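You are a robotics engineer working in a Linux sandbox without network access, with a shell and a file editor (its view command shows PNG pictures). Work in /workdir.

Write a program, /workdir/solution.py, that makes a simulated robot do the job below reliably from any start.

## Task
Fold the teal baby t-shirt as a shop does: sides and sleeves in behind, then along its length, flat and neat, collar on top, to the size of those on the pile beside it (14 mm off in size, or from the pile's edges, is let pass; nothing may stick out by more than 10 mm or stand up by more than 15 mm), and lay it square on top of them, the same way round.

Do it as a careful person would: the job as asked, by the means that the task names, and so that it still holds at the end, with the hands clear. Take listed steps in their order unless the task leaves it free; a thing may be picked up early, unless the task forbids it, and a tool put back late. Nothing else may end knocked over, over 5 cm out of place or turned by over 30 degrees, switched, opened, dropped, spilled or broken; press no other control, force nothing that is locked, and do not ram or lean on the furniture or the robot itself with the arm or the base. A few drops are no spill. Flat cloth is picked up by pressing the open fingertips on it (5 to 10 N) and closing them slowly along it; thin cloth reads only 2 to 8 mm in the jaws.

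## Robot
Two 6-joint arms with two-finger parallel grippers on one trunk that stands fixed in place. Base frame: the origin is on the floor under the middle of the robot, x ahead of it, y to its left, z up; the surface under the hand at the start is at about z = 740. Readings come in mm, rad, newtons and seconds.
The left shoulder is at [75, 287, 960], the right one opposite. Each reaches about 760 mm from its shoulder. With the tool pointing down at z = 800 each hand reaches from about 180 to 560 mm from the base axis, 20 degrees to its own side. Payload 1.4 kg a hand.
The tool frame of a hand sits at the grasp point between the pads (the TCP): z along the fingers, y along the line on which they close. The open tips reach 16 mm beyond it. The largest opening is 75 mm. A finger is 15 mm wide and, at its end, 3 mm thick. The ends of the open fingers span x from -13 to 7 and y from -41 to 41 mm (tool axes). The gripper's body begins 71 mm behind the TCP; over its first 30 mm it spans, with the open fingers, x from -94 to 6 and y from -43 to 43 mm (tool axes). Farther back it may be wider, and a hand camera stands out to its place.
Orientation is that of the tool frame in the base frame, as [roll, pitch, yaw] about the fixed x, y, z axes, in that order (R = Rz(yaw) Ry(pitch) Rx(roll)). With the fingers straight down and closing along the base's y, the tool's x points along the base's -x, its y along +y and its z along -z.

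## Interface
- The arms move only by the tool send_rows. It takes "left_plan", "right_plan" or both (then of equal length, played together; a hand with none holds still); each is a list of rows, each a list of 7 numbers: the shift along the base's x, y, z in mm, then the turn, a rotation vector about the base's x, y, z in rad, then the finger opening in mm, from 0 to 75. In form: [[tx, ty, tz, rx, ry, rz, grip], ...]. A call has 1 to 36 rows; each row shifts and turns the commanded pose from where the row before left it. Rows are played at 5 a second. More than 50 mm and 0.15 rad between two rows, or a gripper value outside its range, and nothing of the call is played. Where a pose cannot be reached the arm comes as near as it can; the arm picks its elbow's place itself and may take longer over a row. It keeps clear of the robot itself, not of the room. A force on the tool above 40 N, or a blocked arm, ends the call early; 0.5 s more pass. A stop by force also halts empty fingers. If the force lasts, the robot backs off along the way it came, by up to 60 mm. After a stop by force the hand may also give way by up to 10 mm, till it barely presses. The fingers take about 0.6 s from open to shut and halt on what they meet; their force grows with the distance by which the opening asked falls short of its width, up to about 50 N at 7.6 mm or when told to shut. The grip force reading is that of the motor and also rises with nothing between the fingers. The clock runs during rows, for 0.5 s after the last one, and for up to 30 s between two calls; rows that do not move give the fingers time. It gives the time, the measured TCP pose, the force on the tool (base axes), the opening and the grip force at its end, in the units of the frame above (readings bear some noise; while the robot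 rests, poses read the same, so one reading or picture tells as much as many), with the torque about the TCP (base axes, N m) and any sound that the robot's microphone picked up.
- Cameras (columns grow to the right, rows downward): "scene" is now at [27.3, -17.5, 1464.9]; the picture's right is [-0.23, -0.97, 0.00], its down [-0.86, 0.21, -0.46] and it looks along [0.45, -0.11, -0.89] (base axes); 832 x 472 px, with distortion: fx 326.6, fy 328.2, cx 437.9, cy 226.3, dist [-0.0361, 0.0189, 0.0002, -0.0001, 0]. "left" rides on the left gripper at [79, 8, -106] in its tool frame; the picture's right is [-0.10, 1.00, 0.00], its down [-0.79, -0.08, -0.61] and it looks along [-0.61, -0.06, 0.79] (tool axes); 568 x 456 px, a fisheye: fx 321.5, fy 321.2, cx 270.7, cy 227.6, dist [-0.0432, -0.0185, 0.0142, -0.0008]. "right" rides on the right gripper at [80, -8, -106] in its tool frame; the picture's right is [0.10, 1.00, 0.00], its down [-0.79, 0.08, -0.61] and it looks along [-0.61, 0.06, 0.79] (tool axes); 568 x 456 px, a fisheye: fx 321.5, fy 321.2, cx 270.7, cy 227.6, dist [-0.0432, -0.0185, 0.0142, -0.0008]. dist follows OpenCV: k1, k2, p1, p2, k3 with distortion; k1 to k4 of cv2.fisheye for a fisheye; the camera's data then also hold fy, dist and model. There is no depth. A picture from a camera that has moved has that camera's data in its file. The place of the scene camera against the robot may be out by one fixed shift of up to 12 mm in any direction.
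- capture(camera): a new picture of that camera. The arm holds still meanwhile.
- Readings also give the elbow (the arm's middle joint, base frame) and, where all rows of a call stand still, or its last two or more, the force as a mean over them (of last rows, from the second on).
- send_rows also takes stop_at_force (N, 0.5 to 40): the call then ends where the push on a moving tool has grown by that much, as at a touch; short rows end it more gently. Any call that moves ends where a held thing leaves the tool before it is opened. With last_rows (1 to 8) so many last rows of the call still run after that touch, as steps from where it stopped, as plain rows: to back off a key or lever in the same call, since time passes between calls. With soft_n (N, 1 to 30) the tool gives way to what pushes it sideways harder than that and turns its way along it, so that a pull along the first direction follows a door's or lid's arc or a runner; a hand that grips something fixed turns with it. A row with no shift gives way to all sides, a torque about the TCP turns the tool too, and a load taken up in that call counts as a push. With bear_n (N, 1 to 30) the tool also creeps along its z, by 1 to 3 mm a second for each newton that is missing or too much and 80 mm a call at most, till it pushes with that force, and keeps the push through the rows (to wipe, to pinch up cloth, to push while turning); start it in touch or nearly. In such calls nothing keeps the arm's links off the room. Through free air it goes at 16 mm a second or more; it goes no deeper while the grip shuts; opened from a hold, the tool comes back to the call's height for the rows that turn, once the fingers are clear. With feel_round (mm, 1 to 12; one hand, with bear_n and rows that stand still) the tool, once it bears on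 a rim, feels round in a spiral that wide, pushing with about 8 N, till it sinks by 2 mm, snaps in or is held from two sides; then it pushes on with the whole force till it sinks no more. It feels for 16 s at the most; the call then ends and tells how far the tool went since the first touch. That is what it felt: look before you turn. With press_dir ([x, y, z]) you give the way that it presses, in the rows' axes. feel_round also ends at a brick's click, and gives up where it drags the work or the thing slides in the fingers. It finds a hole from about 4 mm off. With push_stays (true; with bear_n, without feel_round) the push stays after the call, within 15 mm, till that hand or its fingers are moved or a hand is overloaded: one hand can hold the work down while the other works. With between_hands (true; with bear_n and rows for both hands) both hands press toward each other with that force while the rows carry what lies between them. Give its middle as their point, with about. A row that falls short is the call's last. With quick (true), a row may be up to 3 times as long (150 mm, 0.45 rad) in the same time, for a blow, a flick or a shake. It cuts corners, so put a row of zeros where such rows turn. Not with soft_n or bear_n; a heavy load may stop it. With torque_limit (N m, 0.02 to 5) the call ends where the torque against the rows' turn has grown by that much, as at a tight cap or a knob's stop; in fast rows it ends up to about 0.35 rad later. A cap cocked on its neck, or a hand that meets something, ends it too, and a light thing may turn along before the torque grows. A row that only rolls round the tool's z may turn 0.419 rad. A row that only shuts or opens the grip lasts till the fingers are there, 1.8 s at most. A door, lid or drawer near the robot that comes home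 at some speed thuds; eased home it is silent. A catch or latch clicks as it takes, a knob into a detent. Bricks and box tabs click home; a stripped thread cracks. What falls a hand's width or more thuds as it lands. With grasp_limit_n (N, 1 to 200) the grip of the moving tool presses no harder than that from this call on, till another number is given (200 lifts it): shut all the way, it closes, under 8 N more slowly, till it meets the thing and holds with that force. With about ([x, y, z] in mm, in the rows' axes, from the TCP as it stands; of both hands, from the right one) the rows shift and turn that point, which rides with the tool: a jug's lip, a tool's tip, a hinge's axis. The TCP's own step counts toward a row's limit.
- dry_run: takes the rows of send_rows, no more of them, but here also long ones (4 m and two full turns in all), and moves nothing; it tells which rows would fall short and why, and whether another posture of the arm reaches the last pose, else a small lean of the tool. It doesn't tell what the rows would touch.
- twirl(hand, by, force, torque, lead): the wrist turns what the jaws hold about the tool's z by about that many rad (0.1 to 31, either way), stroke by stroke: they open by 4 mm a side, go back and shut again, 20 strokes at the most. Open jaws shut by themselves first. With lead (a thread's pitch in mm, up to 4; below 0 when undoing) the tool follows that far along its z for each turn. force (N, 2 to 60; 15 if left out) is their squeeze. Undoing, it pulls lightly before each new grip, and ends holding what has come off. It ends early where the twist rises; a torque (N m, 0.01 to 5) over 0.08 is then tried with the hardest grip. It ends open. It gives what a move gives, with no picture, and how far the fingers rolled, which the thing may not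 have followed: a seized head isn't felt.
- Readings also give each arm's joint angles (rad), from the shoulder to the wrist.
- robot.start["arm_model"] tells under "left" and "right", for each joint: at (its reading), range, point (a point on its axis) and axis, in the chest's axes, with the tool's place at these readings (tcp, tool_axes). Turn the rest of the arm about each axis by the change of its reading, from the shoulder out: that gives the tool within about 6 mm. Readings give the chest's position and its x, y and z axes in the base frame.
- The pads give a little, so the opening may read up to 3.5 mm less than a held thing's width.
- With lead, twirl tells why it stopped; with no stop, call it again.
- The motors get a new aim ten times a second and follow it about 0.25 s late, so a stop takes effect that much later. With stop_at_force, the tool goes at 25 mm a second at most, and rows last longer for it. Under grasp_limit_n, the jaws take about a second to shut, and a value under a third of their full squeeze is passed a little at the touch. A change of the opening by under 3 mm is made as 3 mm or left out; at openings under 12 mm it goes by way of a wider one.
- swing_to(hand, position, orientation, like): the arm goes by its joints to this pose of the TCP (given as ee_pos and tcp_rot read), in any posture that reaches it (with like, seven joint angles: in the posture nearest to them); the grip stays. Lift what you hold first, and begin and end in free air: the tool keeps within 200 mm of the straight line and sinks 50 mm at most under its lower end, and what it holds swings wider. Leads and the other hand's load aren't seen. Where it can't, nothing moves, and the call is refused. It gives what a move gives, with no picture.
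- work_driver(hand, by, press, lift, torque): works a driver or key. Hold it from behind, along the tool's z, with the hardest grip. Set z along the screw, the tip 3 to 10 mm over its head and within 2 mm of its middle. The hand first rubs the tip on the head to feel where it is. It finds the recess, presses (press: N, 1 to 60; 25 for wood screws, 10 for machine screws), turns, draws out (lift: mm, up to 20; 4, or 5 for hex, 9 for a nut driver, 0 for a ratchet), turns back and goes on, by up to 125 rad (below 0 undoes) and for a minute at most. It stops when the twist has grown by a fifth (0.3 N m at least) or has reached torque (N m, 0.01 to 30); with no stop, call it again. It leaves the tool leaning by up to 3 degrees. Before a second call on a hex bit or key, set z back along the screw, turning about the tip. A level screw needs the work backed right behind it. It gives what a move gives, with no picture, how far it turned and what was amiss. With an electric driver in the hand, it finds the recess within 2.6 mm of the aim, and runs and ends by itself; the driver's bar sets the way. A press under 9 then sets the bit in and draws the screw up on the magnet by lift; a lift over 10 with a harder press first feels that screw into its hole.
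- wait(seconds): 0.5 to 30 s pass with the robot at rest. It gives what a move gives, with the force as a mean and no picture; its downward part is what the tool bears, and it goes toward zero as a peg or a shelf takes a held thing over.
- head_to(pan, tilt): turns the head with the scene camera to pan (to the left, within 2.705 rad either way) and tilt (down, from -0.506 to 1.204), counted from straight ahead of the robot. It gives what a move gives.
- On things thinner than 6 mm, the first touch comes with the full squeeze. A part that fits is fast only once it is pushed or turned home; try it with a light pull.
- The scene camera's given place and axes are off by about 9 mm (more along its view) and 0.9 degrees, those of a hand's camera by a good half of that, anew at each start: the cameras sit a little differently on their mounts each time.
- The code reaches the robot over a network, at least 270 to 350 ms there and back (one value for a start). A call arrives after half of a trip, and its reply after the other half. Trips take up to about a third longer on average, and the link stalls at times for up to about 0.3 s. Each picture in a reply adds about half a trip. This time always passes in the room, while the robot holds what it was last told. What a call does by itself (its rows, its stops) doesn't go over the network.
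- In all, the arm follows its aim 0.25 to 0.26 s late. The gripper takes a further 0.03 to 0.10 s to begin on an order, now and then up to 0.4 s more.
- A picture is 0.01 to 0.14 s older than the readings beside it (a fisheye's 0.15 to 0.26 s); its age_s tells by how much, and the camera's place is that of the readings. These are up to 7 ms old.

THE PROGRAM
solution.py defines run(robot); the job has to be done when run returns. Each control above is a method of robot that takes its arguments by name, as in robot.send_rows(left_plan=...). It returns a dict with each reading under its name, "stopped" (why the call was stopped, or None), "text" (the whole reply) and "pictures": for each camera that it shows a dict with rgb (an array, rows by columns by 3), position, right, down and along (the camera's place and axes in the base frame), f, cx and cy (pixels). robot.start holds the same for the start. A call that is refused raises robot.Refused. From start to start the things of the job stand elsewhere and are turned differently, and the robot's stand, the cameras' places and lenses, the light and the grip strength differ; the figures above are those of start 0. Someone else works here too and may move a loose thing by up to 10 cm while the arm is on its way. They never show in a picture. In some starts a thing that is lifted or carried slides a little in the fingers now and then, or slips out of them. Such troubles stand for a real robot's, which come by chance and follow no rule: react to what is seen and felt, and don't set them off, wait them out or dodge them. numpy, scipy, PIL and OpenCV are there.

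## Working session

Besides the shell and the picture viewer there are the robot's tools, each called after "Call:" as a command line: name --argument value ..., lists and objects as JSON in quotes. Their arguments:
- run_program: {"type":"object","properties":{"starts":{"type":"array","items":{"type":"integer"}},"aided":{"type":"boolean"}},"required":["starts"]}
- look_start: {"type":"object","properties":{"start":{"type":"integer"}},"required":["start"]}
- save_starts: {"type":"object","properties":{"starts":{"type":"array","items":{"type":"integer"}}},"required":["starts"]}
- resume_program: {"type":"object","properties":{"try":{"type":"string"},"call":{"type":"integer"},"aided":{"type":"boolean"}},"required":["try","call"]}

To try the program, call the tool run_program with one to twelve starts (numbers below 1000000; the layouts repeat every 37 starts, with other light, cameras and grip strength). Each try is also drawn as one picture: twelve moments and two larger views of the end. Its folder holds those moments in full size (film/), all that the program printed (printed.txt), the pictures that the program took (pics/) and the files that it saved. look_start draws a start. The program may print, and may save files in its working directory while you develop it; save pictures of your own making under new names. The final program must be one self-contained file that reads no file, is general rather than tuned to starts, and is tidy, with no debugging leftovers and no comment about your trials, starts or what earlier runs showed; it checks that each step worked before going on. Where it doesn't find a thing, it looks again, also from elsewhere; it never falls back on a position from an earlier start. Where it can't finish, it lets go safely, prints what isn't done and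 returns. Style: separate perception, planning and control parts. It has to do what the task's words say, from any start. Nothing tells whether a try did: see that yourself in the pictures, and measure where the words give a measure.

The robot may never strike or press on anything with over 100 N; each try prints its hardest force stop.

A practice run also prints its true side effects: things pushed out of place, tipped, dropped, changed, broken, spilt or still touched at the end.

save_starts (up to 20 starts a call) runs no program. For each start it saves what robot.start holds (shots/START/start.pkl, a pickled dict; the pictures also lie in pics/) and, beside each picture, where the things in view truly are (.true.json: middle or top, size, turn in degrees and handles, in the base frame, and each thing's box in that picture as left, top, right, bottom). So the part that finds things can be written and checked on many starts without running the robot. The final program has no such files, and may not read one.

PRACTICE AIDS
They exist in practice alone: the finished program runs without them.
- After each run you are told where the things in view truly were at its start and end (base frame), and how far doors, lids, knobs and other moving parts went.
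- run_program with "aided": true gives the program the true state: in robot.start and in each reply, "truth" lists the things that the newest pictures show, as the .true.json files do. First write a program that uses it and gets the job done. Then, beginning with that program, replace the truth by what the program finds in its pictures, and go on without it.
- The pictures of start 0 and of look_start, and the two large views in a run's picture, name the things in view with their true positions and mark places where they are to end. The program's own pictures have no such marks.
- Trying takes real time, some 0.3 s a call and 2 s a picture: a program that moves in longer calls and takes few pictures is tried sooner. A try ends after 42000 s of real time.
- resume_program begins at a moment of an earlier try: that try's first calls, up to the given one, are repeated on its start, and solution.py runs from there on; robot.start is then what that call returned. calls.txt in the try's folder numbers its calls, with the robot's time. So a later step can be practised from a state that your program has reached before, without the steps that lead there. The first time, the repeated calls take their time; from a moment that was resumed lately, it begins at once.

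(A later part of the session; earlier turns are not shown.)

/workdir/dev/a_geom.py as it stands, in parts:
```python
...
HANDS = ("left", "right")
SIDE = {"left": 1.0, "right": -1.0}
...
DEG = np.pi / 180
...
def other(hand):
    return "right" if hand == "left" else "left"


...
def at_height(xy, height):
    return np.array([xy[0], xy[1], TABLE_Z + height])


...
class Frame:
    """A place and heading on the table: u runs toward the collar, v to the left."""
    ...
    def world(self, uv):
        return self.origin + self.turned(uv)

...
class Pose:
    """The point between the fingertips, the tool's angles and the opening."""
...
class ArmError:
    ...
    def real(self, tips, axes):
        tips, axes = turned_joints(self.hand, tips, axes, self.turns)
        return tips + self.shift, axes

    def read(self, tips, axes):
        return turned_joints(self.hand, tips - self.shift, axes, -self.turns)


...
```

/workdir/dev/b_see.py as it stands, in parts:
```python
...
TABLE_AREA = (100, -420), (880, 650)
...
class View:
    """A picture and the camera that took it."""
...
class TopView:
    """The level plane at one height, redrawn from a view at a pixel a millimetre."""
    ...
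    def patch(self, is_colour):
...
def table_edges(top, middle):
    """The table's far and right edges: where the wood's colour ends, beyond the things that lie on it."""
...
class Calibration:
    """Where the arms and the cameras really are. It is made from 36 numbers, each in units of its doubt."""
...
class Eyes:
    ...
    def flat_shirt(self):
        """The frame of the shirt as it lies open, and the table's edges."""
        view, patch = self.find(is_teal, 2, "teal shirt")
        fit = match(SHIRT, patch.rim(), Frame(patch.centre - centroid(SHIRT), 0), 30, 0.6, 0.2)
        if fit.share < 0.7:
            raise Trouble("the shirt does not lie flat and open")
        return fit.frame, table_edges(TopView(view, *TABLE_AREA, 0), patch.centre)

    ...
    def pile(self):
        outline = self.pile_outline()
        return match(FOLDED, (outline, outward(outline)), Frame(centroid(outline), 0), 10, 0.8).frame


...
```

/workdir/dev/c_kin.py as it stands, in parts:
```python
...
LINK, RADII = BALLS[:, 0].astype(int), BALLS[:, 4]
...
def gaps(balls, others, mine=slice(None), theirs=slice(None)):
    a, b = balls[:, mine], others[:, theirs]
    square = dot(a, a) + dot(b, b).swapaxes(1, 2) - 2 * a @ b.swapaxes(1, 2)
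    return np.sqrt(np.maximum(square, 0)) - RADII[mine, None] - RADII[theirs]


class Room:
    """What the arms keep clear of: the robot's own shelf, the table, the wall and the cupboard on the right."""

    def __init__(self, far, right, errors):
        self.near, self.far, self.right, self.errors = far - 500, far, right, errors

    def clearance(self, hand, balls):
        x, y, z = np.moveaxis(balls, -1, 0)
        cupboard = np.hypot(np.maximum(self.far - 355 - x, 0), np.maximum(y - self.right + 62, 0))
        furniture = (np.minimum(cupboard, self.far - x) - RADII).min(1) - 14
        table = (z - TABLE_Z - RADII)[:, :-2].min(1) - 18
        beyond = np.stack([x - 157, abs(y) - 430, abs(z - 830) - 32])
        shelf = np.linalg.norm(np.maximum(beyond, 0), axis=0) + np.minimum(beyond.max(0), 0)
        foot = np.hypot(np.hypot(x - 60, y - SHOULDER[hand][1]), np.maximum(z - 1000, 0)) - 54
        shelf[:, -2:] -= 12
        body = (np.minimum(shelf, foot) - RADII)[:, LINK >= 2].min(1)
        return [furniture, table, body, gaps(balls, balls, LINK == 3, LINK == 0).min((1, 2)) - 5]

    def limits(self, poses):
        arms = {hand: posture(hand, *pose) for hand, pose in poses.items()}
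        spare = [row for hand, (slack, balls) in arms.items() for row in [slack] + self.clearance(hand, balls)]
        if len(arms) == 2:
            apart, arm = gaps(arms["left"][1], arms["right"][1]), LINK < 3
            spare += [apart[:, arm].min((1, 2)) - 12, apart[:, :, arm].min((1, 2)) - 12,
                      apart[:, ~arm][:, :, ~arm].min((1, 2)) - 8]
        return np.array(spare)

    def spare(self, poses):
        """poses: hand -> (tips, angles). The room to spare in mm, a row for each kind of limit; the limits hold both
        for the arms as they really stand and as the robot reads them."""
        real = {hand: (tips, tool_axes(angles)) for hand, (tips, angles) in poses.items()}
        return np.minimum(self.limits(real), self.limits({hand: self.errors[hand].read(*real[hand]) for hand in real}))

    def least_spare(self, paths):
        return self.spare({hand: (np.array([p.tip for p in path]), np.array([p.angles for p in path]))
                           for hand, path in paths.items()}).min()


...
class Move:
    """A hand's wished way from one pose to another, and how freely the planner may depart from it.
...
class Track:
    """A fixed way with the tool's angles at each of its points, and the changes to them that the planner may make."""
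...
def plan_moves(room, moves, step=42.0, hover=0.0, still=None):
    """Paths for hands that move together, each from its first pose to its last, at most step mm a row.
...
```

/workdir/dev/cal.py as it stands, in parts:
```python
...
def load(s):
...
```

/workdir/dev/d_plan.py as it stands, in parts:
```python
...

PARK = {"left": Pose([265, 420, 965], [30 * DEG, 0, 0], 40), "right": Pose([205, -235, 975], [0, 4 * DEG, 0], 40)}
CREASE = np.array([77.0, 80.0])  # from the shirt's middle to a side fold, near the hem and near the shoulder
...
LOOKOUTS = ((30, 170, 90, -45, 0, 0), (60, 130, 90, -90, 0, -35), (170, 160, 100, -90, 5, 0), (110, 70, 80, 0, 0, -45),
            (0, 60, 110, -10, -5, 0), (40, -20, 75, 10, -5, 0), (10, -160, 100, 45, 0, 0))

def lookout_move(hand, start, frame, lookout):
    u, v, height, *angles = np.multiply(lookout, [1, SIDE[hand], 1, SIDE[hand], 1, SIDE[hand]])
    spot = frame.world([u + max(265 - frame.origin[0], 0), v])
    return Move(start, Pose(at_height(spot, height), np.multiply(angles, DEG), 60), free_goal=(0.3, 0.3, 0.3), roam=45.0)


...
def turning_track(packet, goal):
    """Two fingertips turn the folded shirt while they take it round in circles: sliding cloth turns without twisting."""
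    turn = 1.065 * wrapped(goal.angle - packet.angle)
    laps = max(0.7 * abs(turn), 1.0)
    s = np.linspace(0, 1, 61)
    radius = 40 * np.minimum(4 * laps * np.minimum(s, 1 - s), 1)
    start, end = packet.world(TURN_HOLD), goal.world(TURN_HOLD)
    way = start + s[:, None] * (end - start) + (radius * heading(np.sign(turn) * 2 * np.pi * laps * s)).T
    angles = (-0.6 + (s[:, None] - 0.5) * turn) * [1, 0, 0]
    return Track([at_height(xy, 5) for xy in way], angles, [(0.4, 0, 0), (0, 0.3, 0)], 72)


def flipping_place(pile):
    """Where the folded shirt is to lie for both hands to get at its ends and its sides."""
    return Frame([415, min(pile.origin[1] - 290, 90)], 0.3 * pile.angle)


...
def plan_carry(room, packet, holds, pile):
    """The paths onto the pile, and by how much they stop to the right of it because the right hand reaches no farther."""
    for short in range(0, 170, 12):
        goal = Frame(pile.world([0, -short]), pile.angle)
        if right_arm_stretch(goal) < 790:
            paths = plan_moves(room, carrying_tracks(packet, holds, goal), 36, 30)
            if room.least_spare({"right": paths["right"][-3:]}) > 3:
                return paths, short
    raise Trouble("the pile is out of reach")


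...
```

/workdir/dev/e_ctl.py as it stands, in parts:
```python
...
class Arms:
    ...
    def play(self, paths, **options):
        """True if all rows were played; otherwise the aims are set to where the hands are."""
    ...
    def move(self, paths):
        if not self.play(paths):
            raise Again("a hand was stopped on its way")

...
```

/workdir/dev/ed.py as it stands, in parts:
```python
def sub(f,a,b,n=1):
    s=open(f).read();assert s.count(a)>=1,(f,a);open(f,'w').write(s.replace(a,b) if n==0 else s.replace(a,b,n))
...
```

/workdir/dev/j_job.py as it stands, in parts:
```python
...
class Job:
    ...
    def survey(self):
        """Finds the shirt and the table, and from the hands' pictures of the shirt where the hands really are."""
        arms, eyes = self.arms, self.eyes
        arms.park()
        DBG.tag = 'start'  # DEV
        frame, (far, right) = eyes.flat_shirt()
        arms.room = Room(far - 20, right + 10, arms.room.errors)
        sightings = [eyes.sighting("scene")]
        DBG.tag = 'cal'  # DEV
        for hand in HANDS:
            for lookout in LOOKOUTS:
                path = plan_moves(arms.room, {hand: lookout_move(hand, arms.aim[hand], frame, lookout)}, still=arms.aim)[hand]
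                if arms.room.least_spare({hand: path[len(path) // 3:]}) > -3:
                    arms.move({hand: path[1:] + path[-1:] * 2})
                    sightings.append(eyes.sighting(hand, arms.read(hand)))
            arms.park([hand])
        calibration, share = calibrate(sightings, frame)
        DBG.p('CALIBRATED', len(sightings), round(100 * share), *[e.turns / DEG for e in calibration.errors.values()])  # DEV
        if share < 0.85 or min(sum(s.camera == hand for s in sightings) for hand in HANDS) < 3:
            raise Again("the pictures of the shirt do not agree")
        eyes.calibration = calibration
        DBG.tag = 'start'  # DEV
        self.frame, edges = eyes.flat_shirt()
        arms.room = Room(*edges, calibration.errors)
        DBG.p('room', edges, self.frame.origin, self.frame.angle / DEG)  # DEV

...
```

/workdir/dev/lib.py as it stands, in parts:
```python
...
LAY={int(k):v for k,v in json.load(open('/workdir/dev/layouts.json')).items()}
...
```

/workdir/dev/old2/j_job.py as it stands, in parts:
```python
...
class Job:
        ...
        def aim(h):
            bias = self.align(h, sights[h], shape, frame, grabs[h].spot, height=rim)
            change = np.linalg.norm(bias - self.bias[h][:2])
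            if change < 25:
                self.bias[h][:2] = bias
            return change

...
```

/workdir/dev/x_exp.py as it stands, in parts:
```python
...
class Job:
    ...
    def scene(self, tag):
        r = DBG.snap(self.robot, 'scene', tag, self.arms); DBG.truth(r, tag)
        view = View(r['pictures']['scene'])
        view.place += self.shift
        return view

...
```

```bash
cd /workdir/dev; cat lib.py; python3 - <<'E'
from lib import *
for i in range(37):
    l=LAY[i]; print(i, np.round(l['hem']), round(l['ang']/DEG), np.round(l['pile']), round(l['pang']/DEG), round(l['pivot'][0]+337),round(l['pivot'][1]+75), end=' | ' if i%2==0 else '\n')
E
```

```text
import os
for f in ('a_geom.py','b_see.py','c_kin.py'): exec(open('/workdir/dev/'+f).read())
from show import *
LAY={int(k):v for k,v in json.load(open('/workdir/dev/layouts.json')).items()}
np.set_printoptions(precision=1,suppress=True,linewidth=200)
def rpose(r,h):
    ax=Rotation.from_euler('xyz',r[h+'_tcp_rot']).as_matrix();return Pose(r[h+'_ee_pos']+ax@TIP,tool_angles(ax),r[h+'_opening'])
def tv_im(tv,polys=(),pts=()):
    im=np.ascontiguousarray(gam(tv.rgb.clip(0,255)))
    for p,c in polys: cv2.polylines(im,[np.round((p-tv.low)*16).astype(np.int32)],True,c,1,cv2.LINE_AA,4)
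    for p,c in pts:
        for q in np.atleast_2d(p): cv2.circle(im,tuple(int(v) for v in np.round(q-tv.low)),1,c,-1)
    return np.ascontiguousarray(im.transpose(1,0,2)[::-1,::-1])
0 [270. -34.] -1 [490. 307.] -7 728 -299 | 1 [194.  34.] 1 [379. 389.] -26 678 -199
2 [180. -58.] 2 [388. 292.] 22 628 -299 | 3 [234.  14.] -2 [378. 339.] -4 678 -249
4 [214. -29.] 7 [350. 312.] 16 678 -249 | 5 [351. 112.] -3 [511. 472.] 12 778 -149
6 [242.  43.] -1 [418. 396.] 32 678 -199 | 7 [255.  42.] 3 [384. 423.] -2 678 -199
8 [228.  50.] 0 [362. 410.] 3 678 -199 | 9 [180. -12.] 5 [413. 352.] 28 628 -249
10 [236.  56.] -2 [335. 402.] 15 678 -199 | 11 [182. -14.] -3 [304. 364.] -14 628 -249
12 [284.  32.] 4 [349. 367.] 22 678 -199 | 13 [280.   8.] -6 [383. 371.] 2 678 -249
14 [279. -80.] 7 [468. 322.] 11 728 -299 | 15 [274. -50.] -4 [485. 287.] 7 728 -299
16 [283.  74.] 3 [492. 455.] -19 728 -149 | 17 [238.  15.] -6 [362. 353.] 24 678 -249
18 [242.  24.] 7 [336. 426.] -7 678 -199 | 19 [253.  46.] 3 [332. 422.] 0 678 -199
20 [314.  28.] 0 [435. 351.] 12 778 -199 | 21 [254. -67.] 5 [354. 328.] 6 678 -299
22 [198. -82.] 4 [381. 300.] -20 628 -299 | 23 [351.  62.] -5 [439. 404.] -10 778 -199
24 [306. 116.] -5 [457. 469.] 6 778 -149 | 25 [328.  -8.] -1 [399. 333.] 20 728 -249
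26 [262.  36.] 2 [371. 417.] 14 678 -199 | 27 [180. -70.] 5 [291. 287.] 4 628 -299
28 [221.   2.] -1 [345. 346.] -2 628 -249 | 29 [234.  -4.] -1 [434. 357.] -6 678 -249
30 [340.  52.] -4 [549. 410.] -5 778 -199 | 31 [214. -70.] 6 [426. 323.] -4 678 -299
32 [207.  -6.] 3 [378. 338.] 22 678 -249 | 33 [ 275. -102.] 1 [376. 248.] 6 728 -349
34 [273. -78.] 5 [402. 294.] 15 678 -299 | 35 [178. -40.] -2 [311. 286.] -24 628 -299
36 [272.  48.] 0 [430. 385.] 4 678 -199 | 
```

```bash
cd /workdir/dev; cat ed.py; cat > t.py <<'E'
from lib import *
exec(open('d_plan.py').read())
import sys
# park candidates
def sp(hand,p,l,err):
    room=Room(l['pivot'][0]+337,l['pivot'][1]+75,err)
    return room.spare({hand:(p.tip[None],p.angles[None])})[:,0]
E0=Calibration().errors
for tip in ([205,-235,975],[205,-215,975],[195,-215,985],[205,-200,985],[190,-200,990],[215,-190,985]):
  for ang in ([0,4,0],[20,4,0],[-20,4,0],[0,-5,0],[0,12,0]):
    p=Pose(tip,np.array(ang)*DEG,40)
    a=np.array([sp('right',p,LAY[i],E0) for i in range(37)])
    print(tip,ang,a.min(0).round())
E
python3 t.py
```

```text
def sub(f,a,b,n=1):
    s=open(f).read();assert s.count(a)>=1,(f,a);open(f,'w').write(s.replace(a,b) if n==0 else s.replace(a,b,n))
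def cut(f,a,b,new):
    s=open(f).read();i=s.index(a);j=s.index(b,i) if b else len(s);open(f,'w').write(s[:i]+new+s[j:])
[205, -235, 975] [0, 4, 0] [ 28.   4. 239.  58.  39.]
[205, -235, 975] [20, 4, 0] [ 29.   7. 240.  48.  21.]
[205, -235, 975] [-20, 4, 0] [ 24. -13. 239.  78.  70.]
[205, -235, 975] [0, -5, 0] [ 12. -23. 242.  78.  38.]
[205, -235, 975] [0, 12, 0] [ 41.   6. 235.  41.  39.]
[205, -215, 975] [0, 4, 0] [ 29.  12. 240.  69.  52.]
[205, -215, 975] [20, 4, 0] [ 31.  18. 240.  54.  29.]
[205, -215, 975] [-20, 4, 0] [ 25.   5. 240.  84.  86.]
[205, -215, 975] [0, -5, 0] [ 14.  -9. 243.  88.  49.]
[205, -215, 975] [0, 12, 0] [ 42.  26. 237.  54.  52.]
[195, -215, 985] [0, 4, 0] [ 19.  21. 239.  74.  52.]
[195, -215, 985] [20, 4, 0] [ 21.  26. 240.  59.  28.]
[195, -215, 985] [-20, 4, 0] [ 15.   9. 239.  80.  86.]
[195, -215, 985] [0, -5, 0] [  4.   0. 242.  92.  50.]
[195, -215, 985] [0, 12, 0] [ 31.  28. 236.  59.  56.]
[205, -200, 985] [0, 4, 0] [ 23.  18. 241.  86.  63.]
[205, -200, 985] [20, 4, 0] [ 25.  29. 241.  69.  37.]
[205, -200, 985] [-20, 4, 0] [ 19.  19. 240.  94.  96.]
[205, -200, 985] [0, -5, 0] [  7.   5. 243. 103.  61.]
[205, -200, 985] [0, 12, 0] [ 36.  31. 238.  71.  67.]
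[190, -200, 990] [0, 4, 0] [ 16.  31. 240.  86.  63.]
[190, -200, 990] [20, 4, 0] [ 18.  39. 240.  68.  36.]
[190, -200, 990] [-20, 4, 0] [ 11.  25. 239.  85.  89.]
[190, -200, 990] [0, -5, 0] [  1.  18. 242.  98.  60.]
[190, -200, 990] [0, 12, 0] [ 27.  44. 237.  72.  68.]
[215, -190, 985] [0, 4, 0] [ 25.  16. 242.  95.  70.]
[215, -190, 985] [20, 4, 0] [ 28.  32. 242.  77.  44.]
[215, -190, 985] [-20, 4, 0] [ 21.  18. 241. 106. 105.]
[215, -190, 985] [0, -5, 0] [  8.   6. 244. 113.  68.]
[215, -190, 985] [0, 12, 0] [ 40.  27. 239.  80.  75.]
```

```bash
cd /workdir/dev; export OMP_NUM_THREADS=1; python3 - <<'E'
from ed import *
sub('d_plan.py','"right": Pose([205, -235, 975], [0, 4 * DEG, 0], 40)','"right": Pose([198, -220, 985], [0, 12 * DEG, 0], 40)')
sub('c_kin.py','''    """What the arms keep clear of: the robot's own shelf, the table, the wall and the cupboard on the right."""

    def __init__(self, far, right, errors):
        self.near, self.far, self.right, self.errors = far - 500, far, right, errors
''','''    """What the arms keep clear of: the robot's own shelf, the table, the wall and the cupboard on the right.
    doubt: how far an arm may be from where it is thought to be."""

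    def __init__(self, far, right, errors, doubt=0.0):
        self.far, self.right, self.errors, self.doubt = far, right, errors, doubt
''')
sub('c_kin.py','''        return [furniture, table, body, gaps(balls, balls, LINK == 3, LINK == 0).min((1, 2)) - 5]''','''        fold = gaps(balls, balls, LINK == 3, LINK == 0).min((1, 2)) - 5
        return [furniture - self.doubt, table - self.doubt / 2, body - self.doubt / 2, fold]''')
sub('c_kin.py','''apart, arm = gaps(arms["left"][1], arms["right"][1]), LINK < 3''','''apart, arm = gaps(arms["left"][1], arms["right"][1]) - self.doubt, LINK < 3''')
sub('d_plan.py','''    return Track([at_height(xy, 5) for xy in way], angles, [(0.4, 0, 0), (0, 0.3, 0)], 72)''','''    leans = [(0, 0.3, 0), (s[:, None] - 0.5) * [0, 0.4, 0]]
    return Track([at_height(xy, 5) for xy in way], angles, [(0.4, 0, 0)] + leans, 72)''')
sub('d_plan.py','''def lookout_move(hand, start, frame, lookout):
    u, v, height, *angles = np.multiply(lookout, [1, SIDE[hand], 1, SIDE[hand], 1, SIDE[hand]])
    spot = frame.world([u + max(265 - frame.origin[0], 0), v])
    return Move(start, Pose(at_height(spot, height), np.multiply(angles, DEG), 60), free_goal=(0.3, 0.3, 0.3), roam=45.0)
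''','''def plan_lookout(room, hand, poses, frame, lookout):
    """The path of one hand to a lookout while the other stays, or None if there is no room for it."""
    u, v, height, *angles = np.multiply(lookout, [1, SIDE[hand], 1, SIDE[hand], 1, SIDE[hand]])
    goal = Pose(at_height(frame.world([u + max(265 - frame.origin[0], 0), v]), height), np.multiply(angles, DEG), 60)
    path = plan_moves(room, {hand: Move(poses[hand], goal, free_goal=(0.3, 0.3, 0.3), roam=45.0)}, still=poses)[hand]
    spare = room.spare_along({hand: path, other(hand): [poses[other(hand)]] * len(path)})
    return path if (spare > np.minimum(spare[:, :1], 0) - 4).all() else None
''')
sub('c_kin.py','''    def least_spare(self, paths):
        return self.spare({hand: (np.array([p.tip for p in path]), np.array([p.angles for p in path]))
                           for hand, path in paths.items()}).min()''','''    def spare_along(self, paths):
        return self.spare({hand: (np.array([p.tip for p in path]), np.array([p.angles for p in path]))
                           for hand, path in paths.items()})''')
sub('d_plan.py','room.least_spare({"right": paths["right"][-3:]}) > 3','room.spare_along({"right": paths["right"][-3:]}).min() > 3')
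sub('j_job.py','''        arms.room = Room(far - 20, right + 10, arms.room.errors)
''','''        arms.room = Room(*edges, arms.room.errors, 30)
''')
sub('j_job.py','frame, (far, right) = eyes.flat_shirt()','frame, edges = eyes.flat_shirt()')
sub('j_job.py','''                path = plan_moves(arms.room, {hand: lookout_move(hand, arms.aim[hand], frame, lookout)}, still=arms.aim)[hand]
                if arms.room.least_spare({hand: path[len(path) // 3:]}) > -3:
''','''                path = plan_lookout(arms.room, hand, arms.aim, frame, lookout)
                if path:
''')
E
grep -n "\.near" *.py | grep -v "^old\|^cal\|^x_\|^t[0-9]"; cat > t.py <<'E'
from lib import *
exec(open('d_plan.py').read())
import sys
E0=Calibration().errors
names=[h[0]+m for h in HANDS for m in('Reach','Furn','Table','Body','Fold')]+['AA','AA','HH']
for i in map(int,sys.argv[1:]):
    l=LAY[i];room=Room(l['pivot'][0]+337,l['pivot'][1]+75,E0,30);frame=Frame(l['hem'],l['ang']);poses=dict(PARK);out='';allp=[]
    for h in HANDS:
        for lo in LOOKOUTS:
            p=plan_lookout(room,h,poses,frame,lo);out+='x' if p else '.'
            if p: poses[h]=p[-1];allp+=[dict(poses,**{h:q}) for q in p]
        p=plan_moves(room,{h:Move(poses[h],PARK[h],roam=45.)},still=poses)[h];allp+=[dict(poses,**{h:q}) for q in p];poses[h]=PARK[h];out+=' '
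    w=[]
    for k in range(20):
        E=Calibration(np.random.default_rng(k).normal(size=36)).errors;r=Room(room.far,room.right,E)
        P={}
        for h in HANDS:
            t,a=E0[h].read(np.array([p[h].tip for p in allp]),np.array([p[h].axes for p in allp]));P[h]=E[h].real(t,a)
        w.append(r.limits(P).min(1))
    w=np.array(w).min(0)
    print(i,out,len(allp),' '.join('%s %d'%(n,x) for n,x in zip(names,w) if x<0 and 'Reach' not in n),flush=True)
E
(python3 t.py $(seq 0 2 36) > /tmp/a.txt & python3 t.py $(seq 1 2 35) > /tmp/b.txt; wait); cat /tmp/a.txt /tmp/b.txt | sort -n
```

```text
0 xxxxxxx xxxxxxx  165 
1 xxxxxxx xxxxxxx  161 
2 xxxxxxx xxxxxxx  168 HH -2
3 xxxxxxx xxxxxxx  165 
4 xxxxxxx xxxxxxx  162 
5 xxxxxxx xxxxxxx  163 
6 xxxxxxx xxxxxxx  162 
7 xxxxxxx xxxxxxx  162 
8 xxxxxxx xxxxxxx  163 
9 xxxxxxx xxxxxxx  164 
10 xxxxxxx xxxxxxx  164 
11 xxxxxxx xxxxxxx  162 
12 xxxxxxx xxxxxxx  163 
13 xxxxxxx xxxxxxx  161 
14 xxxxxxx xxxxxxx  168 HH -4
15 xxxxxxx xxxxxxx  172 
16 xxxxxxx xxxxxxx  165 
17 xxxxxxx xxxxxxx  159 
18 xxxxxxx xxxxxxx  162 
19 xxxxxxx xxxxxxx  162 
20 xxxxxxx xxxxxxx  164 
21 xxxxxxx xxxxxxx  169 HH -1
22 xxxxxxx xxxxxxx  166 HH -2
23 xxxxxxx xxxxxxx  164 
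24 xxxxxxx xxxxxxx  164 
25 xxxxxxx xxxxxxx  160 
26 xxxxxxx xxxxxxx  160 
27 xxxxxxx xxxxxxx  167 HH -1
28 xxxxxxx xxxxxxx  164 
29 xxxxxxx xxxxxxx  165 
30 xxxxxxx xxxxxxx  162 
31 xxxxxxx xxxxxxx  170 HH -1
32 xxxxxxx xxxxxxx  166 
33 xxxxxxx xxxxxxx  170 rBody -1 HH -4
34 xxxxxxx xxxxxxx  170 HH -3
35 xxxxxxx xxxxxxx  165 
36 xxxxxxx xxxxxxx  161 
```

```bash
cd /workdir/dev; export OMP_NUM_THREADS=1; python3 - <<'E'
from ed import *
sub('j_job.py','''                if path:
                    arms.move({hand: path[1:] + path[-1:] * 2})
''','''                if path and arms.play({hand: path[1:] + path[-1:] * 2}):
''')
E
./mk.sh a_geom.py b_see.py c_kin.py d_plan.py e_ctl.py z_dbg.py j_job.py; (python3 fake.py 33 8 26 > /tmp/a.txt & python3 fake.py 15 11 22 > /tmp/b.txt; wait); cat /tmp/a.txt /tmp/b.txt; grep SPARE /tmp/fk/{33,15,8,11,26,22}/log.txt
```

```text
built
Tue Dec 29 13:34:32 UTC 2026
The shirt is folded and lies on the pile.
33 t 238 cpu 31 worst (-16, 'lReach', 146, 11) box [-91. -82.] [87. 82.]
The shirt is folded and lies on the pile.
8 t 234 cpu 32 worst (-14, 'rFurn', 40, 4) box [-89. -81.] [89. 82.]
The shirt is folded and lies on the pile.
26 t 235 cpu 47 worst (-69, 'rReach', 45, 0) box [-89. -79.] [87. 83.]
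The shirt is folded and lies on the pile.
15 t 236 cpu 30 worst (-3, 'lReach', 145, 11) box [-88. -80.] [89. 83.]
The shirt is folded and lies on the pile.
11 t 248 cpu 35 worst (-3, 'rReach', 36, 8) box [-88. -81.] [89. 82.]
The shirt is folded and lies on the pile.
22 t 248 cpu 41 worst (-15, 'rReach', 37, 10) box [-89. -80.] [88. 82.]
/tmp/fk/33/log.txt:   SPARE -15 lReach 43/51 packet
/tmp/fk/15/log.txt:   SPARE -3 lReach 43/50 packet
/tmp/fk/26/log.txt:   SPARE -50 rFurn 18/19 cal
/tmp/fk/22/log.txt:   SPARE 1 HH 18/20 locate
/tmp/fk/22/log.txt:   SPARE 0 lTable 0/10 shut
```

```bash
cd /workdir/dev; export OMP_NUM_THREADS=1; grep -E "room|CALIB" /tmp/fk/{26,8}/log.txt; cat > t.py <<'E'
from lib import *
import pickle,glob
for i in (26,8):
    s=pickle.load(open(sorted(glob.glob(f'/tmp/fk/{i}/snap_*scene.pkl'))[0],'rb'));v=View(s['pic']);p=TopView(v,*TABLE_AREA,2).patch(is_teal)
    print(i,table_edges(TopView(v,*TABLE_AREA,0),p.centre),LAY[i]['pivot'][0]+337,LAY[i]['pivot'][1]+75,Calibration(np.random.default_rng(i).normal(size=36)*.8).errors['right'].turns/DEG)
E
python3 t.py; grep -E "^ +t(3[0-9]|4[0-9])\." /tmp/fk/26/log.txt | cut -c1-120
```

```text
/tmp/fk/26/log.txt:CALIBRATED 15 100 [-0.5  0.1 -0.8  1.1 -1.6  1.7] [-0.5  1.2  0.1  5.7 -0.5 -2.6]
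/tmp/fk/26/log.txt:room (np.int64(674), np.int64(-198)) [258.9  33.9] 2.7
/tmp/fk/8/log.txt:CALIBRATED 15 100 [-0.5 -0.1  0.3  0.6 -3.2  0.6] [ 0.  -1.   1.2 -2.3 -4.5  0.3]
/tmp/fk/8/log.txt:room (np.int64(676), np.int64(-199)) [226.3  51.1] 0.3
26 (np.int64(622), np.int64(-202)) 678.0 -199.0 [-1.   1.2 -0.   5.7 -0.5 -2.4]
8 (np.int64(676), np.int64(-239)) 678.0 -199.0 [ 0.1 -1.   1.2 -2.4 -4.5 -0.2]
 t32.5 w10 n17 |l tip [265 420 965] err [0 0 0] r[ 0 0 -0] F [0 0 0] op 40.0 
 t38.2 w12 n25 |r tip [ 301 -140 830] err [0 0 0] r[-0 -0 0] F [0 0 0] op 60.0 
 t41.8 w12 n13 |r tip [330 -99 830] err [0 0 0] r[ 0 -0 0] F [0 0 0] op 60.0 
 t44.5 w13 n8 |r tip [ 441 -125 840] err [0 0 0] r[ 0 -0 0] F [0 0 0] op 60.0 
 t48.7 w13 n16 |r tip [377 -37 820] err [0 0 0] r[-0 -0 0] F [0 0 0] op 60.0 
```

```bash
cd /workdir/dev; export OMP_NUM_THREADS=1; python3 - <<'E'
from ed import *
sub('d_plan.py','''    return Frame([415, min(pile.origin[1] - 290, 90)], 0.3 * pile.angle)''','''    y = min(pile.origin[1] - 290, 90)
    return Frame([min(402 + 0.45 * y, 415), y], 0.3 * pile.angle)''')
E
./mk.sh a_geom.py b_see.py c_kin.py d_plan.py e_ctl.py z_dbg.py j_job.py; (python3 fake.py 33 35 > /tmp/a.txt & python3 fake.py 15 27 > /tmp/b.txt; wait); cat /tmp/a.txt /tmp/b.txt; grep SPARE /tmp/fk/{33,15,35,27}/log.txt
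```

```text
built
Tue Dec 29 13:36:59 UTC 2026
The shirt is folded and lies on the pile.
33 t 237 cpu 21 worst (-7, 'rReach', 38, 9) box [-90. -82.] [87. 81.]
The shirt is folded and lies on the pile.
35 t 247 cpu 24 worst (-4, 'lReach', 26, 8) box [-90. -81.] [87. 82.]
The shirt is folded and lies on the pile.
15 t 236 cpu 22 worst (0, 'lReach', 26, 12) box [-90. -82.] [88. 83.]
The shirt is folded and lies on the pile.
27 t 247 cpu 22 worst (1, 'lReach', 26, 8) box [-89. -81.] [87. 81.]
```

Call:
run_program --starts '[0,5,8,9,11,14,16,24,26,30,33,35]' --aided true

```text
start 0: the program ran to its end; ended at 221 s after 104 calls; force stops 1, the hardest at 46 N; side effects: none; picture: runs/029_start0/film.png
truly, at the start (base frame, mm): teal baby t-shirt middle [453.0, -36.0, 742.0], its own corners (two of the hem, then the upper outer ends) [[268.0, -168.0, 742.0], [273.0, 101.0, 745.0], [544.0, 171.0, 743.0], [537.0, -247.0, 743.0]], the middle of its top edge [613.0, -39.0, 742.0], 100% lying open; larder left door middle [398.0, -525.0, 998.0], turned to 0.0 degrees (shut 0.0, open 98.0); folded yellow baby t-shirt middle [490.0, 307.0, 770.0], turned -97.0 degrees; folded white baby t-shirt middle [487.0, 304.0, 750.0], turned -100.0 degrees
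truly, at the end (base frame, mm): teal baby t-shirt middle [430.0, 23.0, 750.0], its own corners (two of the hem, then the upper outer ends) [[336.0, 51.0, 747.0], [349.0, -29.0, 746.0], [415.0, 52.0, 745.0], [412.0, -7.0, 756.0]], the middle of its top edge [345.0, 13.0, 742.0], 30% lying open; folded yellow baby t-shirt middle [490.0, 307.0, 770.0], turned -97.0 degrees; folded white baby t-shirt middle [487.0, 304.0, 750.0], turned -100.0 degrees; larder left door middle [398.0, -525.0, 998.0], turned to 0.0 degrees (shut 0.0, open 98.0)
truly, parts that move: larder left door turns from 0 (shut) to 98 (open) degrees: 0 at the start, 0 to 0 on the way, 0 at the end
Not done: turning the shirt face up, laying the shirt on the pile, patting the shirt flat and square (the shirt has moved).

start 5: the program ran to its end; ended at 224 s after 100 calls; force stops 0; side effects: none; picture: runs/029_start5/film.png
truly, at the start (base frame, mm): teal baby t-shirt middle [533.0, 102.0, 742.0], its own corners (two of the hem, then the upper outer ends) [[343.0, -22.0, 742.0], [359.0, 246.0, 745.0], [632.0, 305.0, 743.0], [608.0, -112.0, 743.0]], the middle of its top edge [693.0, 92.0, 742.0], 100% lying open; larder left door middle [448.0, -375.0, 998.0], turned to 0.0 degrees (shut 0.0, open 98.0); folded yellow baby t-shirt middle [511.0, 472.0, 770.0], turned -78.0 degrees; folded white baby t-shirt middle [508.0, 480.0, 750.0], turned -80.0 degrees
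truly, at the end (base frame, mm): teal baby t-shirt middle [431.0, 88.0, 752.0], its own corners (two of the hem, then the upper outer ends) [[350.0, 129.0, 745.0], [346.0, 50.0, 748.0], [411.0, 44.0, 763.0], [413.0, 82.0, 761.0]], the middle of its top edge [347.0, 107.0, 742.0], 27% lying open; larder left door middle [448.0, -375.0, 998.0], turned to 0.0 degrees (shut 0.0, open 98.0); folded yellow baby t-shirt middle [511.0, 472.0, 770.0], turned -78.0 degrees; folded white baby t-shirt middle [508.0, 480.0, 750.0], turned -80.0 degrees
truly, parts that move: larder left door turns from 0 (shut) to 98 (open) degrees: 0 at the start, 0 to 0 on the way, 0 at the end
Not done: turning the shirt face up, laying the shirt on the pile, patting the shirt flat and square (the shirt has moved).

start 8: the program ran to its end; ended at 239 s after 105 calls; force stops 0; side effects: none; picture: runs/029_start8/film.png
truly, at the start (base frame, mm): teal baby t-shirt middle [411.0, 52.0, 742.0], its own corners (two of the hem, then the upper outer ends) [[229.0, -84.0, 742.0], [228.0, 185.0, 745.0], [497.0, 261.0, 743.0], [499.0, -157.0, 743.0]], the middle of its top edge [571.0, 53.0, 742.0], 100% lying open; folded yellow baby t-shirt middle [362.0, 410.0, 770.0], turned -87.0 degrees; folded white baby t-shirt middle [359.0, 414.0, 750.0], turned -90.0 degrees; larder left door middle [348.0, -425.0, 998.0], turned to 0.0 degrees (shut 0.0, open 98.0)
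truly, at the end (base frame, mm): teal baby t-shirt middle [424.0, 91.0, 753.0], its own corners (two of the hem, then the upper outer ends) [[332.0, 121.0, 746.0], [365.0, 7.0, 760.0], [396.0, 92.0, 746.0], [397.0, 66.0, 751.0]], the middle of its top edge [341.0, 75.0, 742.0], 29% lying open; folded yellow baby t-shirt middle [362.0, 410.0, 770.0], turned -87.0 degrees; larder left door middle [348.0, -425.0, 998.0], turned to 0.0 degrees (shut 0.0, open 98.0); folded white baby t-shirt middle [359.0, 414.0, 750.0], turned -90.0 degrees
truly, parts that move: larder left door turns from 0 (shut) to 98 (open) degrees: 0 at the start, 0 to 0 on the way, 0 at the end
Not done: turning the shirt face up, laying the shirt on the pile, patting the shirt flat and square (the shirt has moved).

start 9: the program ran to its end; ended at 287 s after 127 calls; force stops 1, the hardest at 48 N; side effects: none; picture: runs/029_start9/film.png
truly, at the start (base frame, mm): teal baby t-shirt middle [362.0, 3.0, 742.0], its own corners (two of the hem, then the upper outer ends) [[191.0, -146.0, 742.0], [169.0, 122.0, 745.0], [432.0, 219.0, 743.0], [466.0, -198.0, 743.0]], the middle of its top edge [522.0, 17.0, 742.0], 100% lying open; folded yellow baby t-shirt middle [413.0, 352.0, 770.0], turned -62.0 degrees; folded white baby t-shirt middle [407.0, 356.0, 750.0], turned -64.0 degrees; larder left door middle [298.0, -475.0, 998.0], turned to -0.0 degrees (shut 0.0, open 98.0)
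truly, at the end (base frame, mm): teal baby t-shirt middle [433.0, 66.0, 751.0], its own corners (two of the hem, then the upper outer ends) [[351.0, 88.0, 745.0], [351.0, 26.0, 746.0], [430.0, 108.0, 747.0], [409.0, 45.0, 760.0]], the middle of its top edge [343.0, 58.0, 742.0], 29% lying open; folded yellow baby t-shirt middle [413.0, 352.0, 770.0], turned -62.0 degrees; larder left door middle [298.0, -475.0, 998.0], turned to -0.0 degrees (shut 0.0, open 98.0); folded white baby t-shirt middle [407.0, 356.0, 750.0], turned -64.0 degrees
truly, parts that move: larder left door turns from 0 (shut) to 98 (open) degrees: -0 at the start, -0 to -0 on the way, -0 at the end
Not done: turning the shirt face up, laying the shirt on the pile, patting the shirt flat and square (the shirt has moved).

start 11: the program ran to its end; ended at 293 s after 130 calls; force stops 2, the hardest at 48 N; side effects: none; picture: runs/029_start11/film.png
truly, at the start (base frame, mm): teal baby t-shirt middle [364.0, -22.0, 742.0], its own corners (two of the hem, then the upper outer ends) [[175.0, -148.0, 742.0], [188.0, 121.0, 745.0], [461.0, 182.0, 743.0], [441.0, -235.0, 743.0]], the middle of its top edge [524.0, -30.0, 742.0], 100% lying open; folded yellow baby t-shirt middle [304.0, 364.0, 770.0], turned -104.0 degrees; folded white baby t-shirt middle [301.0, 360.0, 750.0], turned -107.0 degrees; larder left door middle [298.0, -475.0, 998.0], turned to 0.0 degrees (shut 0.0, open 98.0)
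truly, at the end (base frame, mm): teal baby t-shirt middle [423.0, 78.0, 751.0], its own corners (two of the hem, then the upper outer ends) [[342.0, 104.0, 744.0], [356.0, 33.0, 754.0], [390.0, 114.0, 746.0], [409.0, 69.0, 766.0]], the middle of its top edge [331.0, 87.0, 742.0], 30% lying open; folded yellow baby t-shirt middle [304.0, 364.0, 770.0], turned -104.0 degrees; folded white baby t-shirt middle [301.0, 360.0, 750.0], turned -107.0 degrees; larder left door middle [298.0, -475.0, 998.0], turned to 0.0 degrees (shut 0.0, open 98.0)
truly, parts that move: larder left door turns from 0 (shut) to 98 (open) degrees: 0 at the start, 0 to 0 on the way, 0 at the end
Not done: turning the shirt face up, laying the shirt on the pile, patting the shirt flat and square (the shirt has moved).

start 14: the program ran to its end; ended at 255 s after 132 calls; force stops 8, the hardest at 75 N; side effects: none; picture: runs/029_start14/film.png
truly, at the start (base frame, mm): teal baby t-shirt middle [460.0, -58.0, 742.0], its own corners (two of the hem, then the upper outer ends) [[295.0, -214.0, 742.0], [263.0, 54.0, 745.0], [521.0, 160.0, 743.0], [572.0, -255.0, 743.0]], the middle of its top edge [619.0, -38.0, 742.0], 100% lying open; folded yellow baby t-shirt middle [468.0, 322.0, 770.0], turned -79.0 degrees; folded white baby t-shirt middle [465.0, 330.0, 750.0], turned -81.0 degrees; larder left door middle [398.0, -525.0, 998.0], turned to 0.0 degrees (shut 0.0, open 98.0)
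truly, at the end (base frame, mm): teal baby t-shirt middle [429.0, 40.0, 751.0], its own corners (two of the hem, then the upper outer ends) [[330.0, 62.0, 746.0], [375.0, -32.0, 750.0], [404.0, 70.0, 745.0], [431.0, 0.0, 755.0]], the middle of its top edge [342.0, 26.0, 742.0], 28% lying open; folded yellow baby t-shirt middle [468.0, 322.0, 770.0], turned -79.0 degrees; folded white baby t-shirt middle [465.0, 330.0, 750.0], turned -81.0 degrees; larder left door middle [398.0, -525.0, 998.0], turned to 0.0 degrees (shut 0.0, open 98.0)
truly, parts that move: larder left door turns from 0 (shut) to 98 (open) degrees: 0 at the start, 0 to 0 on the way, 0 at the end
Not done: turning the shirt face up, laying the shirt on the pile, patting the shirt flat and square (the shirt has moved).

start 16: the program ran to its end; ended at 227 s after 107 calls; force stops 2, the hardest at 42 N; side effects: none; picture: runs/029_start16/film.png
truly, at the start (base frame, mm): teal baby t-shirt middle [465.0, 84.0, 742.0], its own corners (two of the hem, then the upper outer ends) [[291.0, -61.0, 742.0], [275.0, 208.0, 745.0], [540.0, 298.0, 743.0], [565.0, -120.0, 743.0]], the middle of its top edge [625.0, 94.0, 742.0], 100% lying open; larder left door middle [398.0, -375.0, 998.0], turned to 0.0 degrees (shut 0.0, open 98.0); folded yellow baby t-shirt middle [492.0, 455.0, 770.0], turned -109.0 degrees; folded white baby t-shirt middle [489.0, 453.0, 750.0], turned -112.0 degrees
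truly, at the end (base frame, mm): teal baby t-shirt middle [427.0, 91.0, 751.0], its own corners (two of the hem, then the upper outer ends) [[334.0, 122.0, 745.0], [347.0, 30.0, 749.0], [409.0, 116.0, 750.0], [418.0, 52.0, 761.0]], the middle of its top edge [339.0, 97.0, 742.0], 29% lying open; larder left door middle [398.0, -375.0, 998.0], turned to 0.0 degrees (shut 0.0, open 98.0); folded yellow baby t-shirt middle [492.0, 455.0, 770.0], turned -109.0 degrees; folded white baby t-shirt middle [489.0, 453.0, 750.0], turned -112.0 degrees
truly, parts that move: larder left door turns from 0 (shut) to 98 (open) degrees: 0 at the start, 0 to 0 on the way, 0 at the end
Not done: turning the shirt face up, laying the shirt on the pile, patting the shirt flat and square (the shirt has moved).

start 24: the program ran to its end; ended at 225 s after 100 calls; force stops 0; side effects: none; picture: runs/029_start24/film.png
truly, at the start (base frame, mm): teal baby t-shirt middle [488.0, 102.0, 742.0], its own corners (two of the hem, then the upper outer ends) [[295.0, -18.0, 742.0], [317.0, 250.0, 745.0], [592.0, 303.0, 743.0], [559.0, -114.0, 743.0]], the middle of its top edge [648.0, 89.0, 742.0], 100% lying open; larder left door middle [448.0, -375.0, 998.0], turned to 0.0 degrees (shut 0.0, open 98.0); folded yellow baby t-shirt middle [457.0, 469.0, 770.0], turned -84.0 degrees; folded white baby t-shirt middle [455.0, 475.0, 750.0], turned -86.0 degrees
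truly, at the end (base frame, mm): teal baby t-shirt middle [420.0, 97.0, 751.0], its own corners (two of the hem, then the upper outer ends) [[319.0, 143.0, 745.0], [356.0, -1.0, 759.0], [397.0, 121.0, 746.0], [416.0, 62.0, 760.0]], the middle of its top edge [331.0, 87.0, 742.0], 32% lying open; folded yellow baby t-shirt middle [457.0, 469.0, 770.0], turned -84.0 degrees; larder left door middle [448.0, -375.0, 998.0], turned to 0.0 degrees (shut 0.0, open 98.0); folded white baby t-shirt middle [455.0, 475.0, 750.0], turned -86.0 degrees
truly, parts that move: larder left door turns from 0 (shut) to 98 (open) degrees: 0 at the start, 0 to 0 on the way, 0 at the end
Not done: turning the shirt face up, laying the shirt on the pile, patting the shirt flat and square (the shirt has moved).

start 26: the program ran to its end; ended at 314 s after 148 calls; force stops 4, the hardest at 131 N; side effects: none; picture: runs/029_start26/film.png
truly, at the start (base frame, mm): teal baby t-shirt middle [444.0, 42.0, 742.0], its own corners (two of the hem, then the upper outer ends) [[267.0, -99.0, 742.0], [257.0, 170.0, 745.0], [524.0, 254.0, 743.0], [539.0, -164.0, 743.0]], the middle of its top edge [604.0, 48.0, 742.0], 100% lying open; folded yellow baby t-shirt middle [371.0, 417.0, 770.0], turned -76.0 degrees; folded white baby t-shirt middle [368.0, 425.0, 750.0], turned -79.0 degrees; larder left door middle [348.0, -425.0, 998.0], turned to 0.0 degrees (shut 0.0, open 98.0)
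truly, at the end (base frame, mm): teal baby t-shirt middle [371.0, 389.0, 786.0], its own corners (two of the hem, then the upper outer ends) [[441.0, 520.0, 780.0], [487.0, 399.0, 759.0], [333.0, 374.0, 816.0], [381.0, 371.0, 789.0]], the middle of its top edge [385.0, 330.0, 791.0], 33% lying open; folded yellow baby t-shirt middle [365.0, 449.0, 770.0], turned -76.0 degrees; larder left door middle [348.0, -425.0, 998.0], turned to 0.0 degrees (shut 0.0, open 98.0); folded white baby t-shirt middle [368.0, 426.0, 750.0], turned -79.0 degrees; vinegar bottle middle [415.0, -498.0, 885.0], turned -83.0 degrees
truly, parts that move: larder left door turns from 0 (shut) to 98 (open) degrees: 0 at the start, 0 to 0 on the way, 0 at the end
Not done: patting the shirt flat and square (it lies on the pile, but is 57 mm off the pile's size or edges).

start 30: the program ran to its end; ended at 227 s after 104 calls; force stops 0; side effects: none; picture: runs/029_start30/film.png
truly, at the start (base frame, mm): teal baby t-shirt middle [522.0, 39.0, 742.0], its own corners (two of the hem, then the upper outer ends) [[330.0, -82.0, 742.0], [350.0, 186.0, 745.0], [624.0, 241.0, 743.0], [594.0, -176.0, 743.0]], the middle of its top edge [682.0, 27.0, 742.0], 100% lying open; folded yellow baby t-shirt middle [549.0, 410.0, 770.0], turned -95.0 degrees; larder left door middle [448.0, -425.0, 998.0], turned to 0.0 degrees (shut 0.0, open 98.0); folded white baby t-shirt middle [546.0, 409.0, 750.0], turned -98.0 degrees
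truly, at the end (base frame, mm): teal baby t-shirt middle [435.0, 88.0, 751.0], its own corners (two of the hem, then the upper outer ends) [[339.0, 119.0, 746.0], [352.0, 52.0, 745.0], [432.0, 123.0, 748.0], [416.0, 64.0, 755.0]], the middle of its top edge [351.0, 77.0, 742.0], 29% lying open; larder left door middle [448.0, -425.0, 998.0], turned to 0.0 degrees (shut 0.0, open 98.0); folded yellow baby t-shirt middle [549.0, 410.0, 770.0], turned -95.0 degrees; folded white baby t-shirt middle [546.0, 409.0, 750.0], turned -98.0 degrees
truly, parts that move: larder left door turns from 0 (shut) to 98 (open) degrees: 0 at the start, 0 to 0 on the way, 0 at the end
Not done: turning the shirt face up, laying the shirt on the pile, patting the shirt flat and square (the shirt has moved).

start 33: the program ran to its end; ended at 246 s after 105 calls; force stops 1, the hardest at 49 N; side effects: none; picture: runs/029_start33/film.png
truly, at the start (base frame, mm): teal baby t-shirt middle [457.0, -99.0, 742.0], its own corners (two of the hem, then the upper outer ends) [[277.0, -237.0, 742.0], [273.0, 33.0, 745.0], [541.0, 111.0, 743.0], [547.0, -307.0, 743.0]], the middle of its top edge [617.0, -97.0, 742.0], 100% lying open; folded yellow baby t-shirt middle [376.0, 248.0, 770.0], turned -84.0 degrees; folded white baby t-shirt middle [375.0, 254.0, 750.0], turned -86.0 degrees; larder left door middle [398.0, -575.0, 998.0], turned to 0.0 degrees (shut 0.0, open 98.0)
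truly, at the end (base frame, mm): teal baby t-shirt middle [398.0, -46.0, 752.0], its own corners (two of the hem, then the upper outer ends) [[327.0, 5.0, 745.0], [308.0, -68.0, 745.0], [375.0, -34.0, 752.0], [363.0, -50.0, 758.0]], the middle of its top edge [312.0, -50.0, 742.0], 27% lying open; folded yellow baby t-shirt middle [376.0, 248.0, 770.0], turned -84.0 degrees; folded white baby t-shirt middle [375.0, 254.0, 750.0], turned -86.0 degrees; larder left door middle [398.0, -575.0, 998.0], turned to 0.0 degrees (shut 0.0, open 98.0)
truly, parts that move: larder left door turns from 0 (shut) to 98 (open) degrees: 0 at the start, 0 to 0 on the way, 0 at the end
Not done: turning the shirt face up, laying the shirt on the pile, patting the shirt flat and square (the shirt has moved).

start 35: the program ran to its end; ended at 257 s after 115 calls; force stops 3, the hardest at 50 N; side effects: none; picture: runs/029_start35/film.png
truly, at the start (base frame, mm): teal baby t-shirt middle [361.0, -45.0, 742.0], its own corners (two of the hem, then the upper outer ends) [[175.0, -175.0, 742.0], [182.0, 94.0, 745.0], [454.0, 161.0, 743.0], [442.0, -257.0, 743.0]], the middle of its top edge [521.0, -50.0, 742.0], 100% lying open; folded yellow baby t-shirt middle [311.0, 286.0, 770.0], turned -114.0 degrees; folded white baby t-shirt middle [308.0, 286.0, 750.0], turned -116.0 degrees; larder left door middle [298.0, -525.0, 998.0], turned to 0.0 degrees (shut 0.0, open 98.0)
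truly, at the end (base frame, mm): teal baby t-shirt middle [423.0, -9.0, 752.0], its own corners (two of the hem, then the upper outer ends) [[345.0, 18.0, 745.0], [334.0, -51.0, 746.0], [414.0, 28.0, 750.0], [411.0, -43.0, 754.0]], the middle of its top edge [333.0, -10.0, 742.0], 28% lying open; folded yellow baby t-shirt middle [311.0, 286.0, 770.0], turned -114.0 degrees; folded white baby t-shirt middle [308.0, 286.0, 750.0], turned -116.0 degrees; larder left door middle [298.0, -525.0, 998.0], turned to 0.0 degrees (shut 0.0, open 98.0)
truly, parts that move: larder left door turns from 0 (shut) to 98 (open) degrees: 0 at the start, 0 to 0 on the way, 0 at the end
Not done: turning the shirt face up, laying the shirt on the pile, patting the shirt flat and square (the shirt has moved).
```

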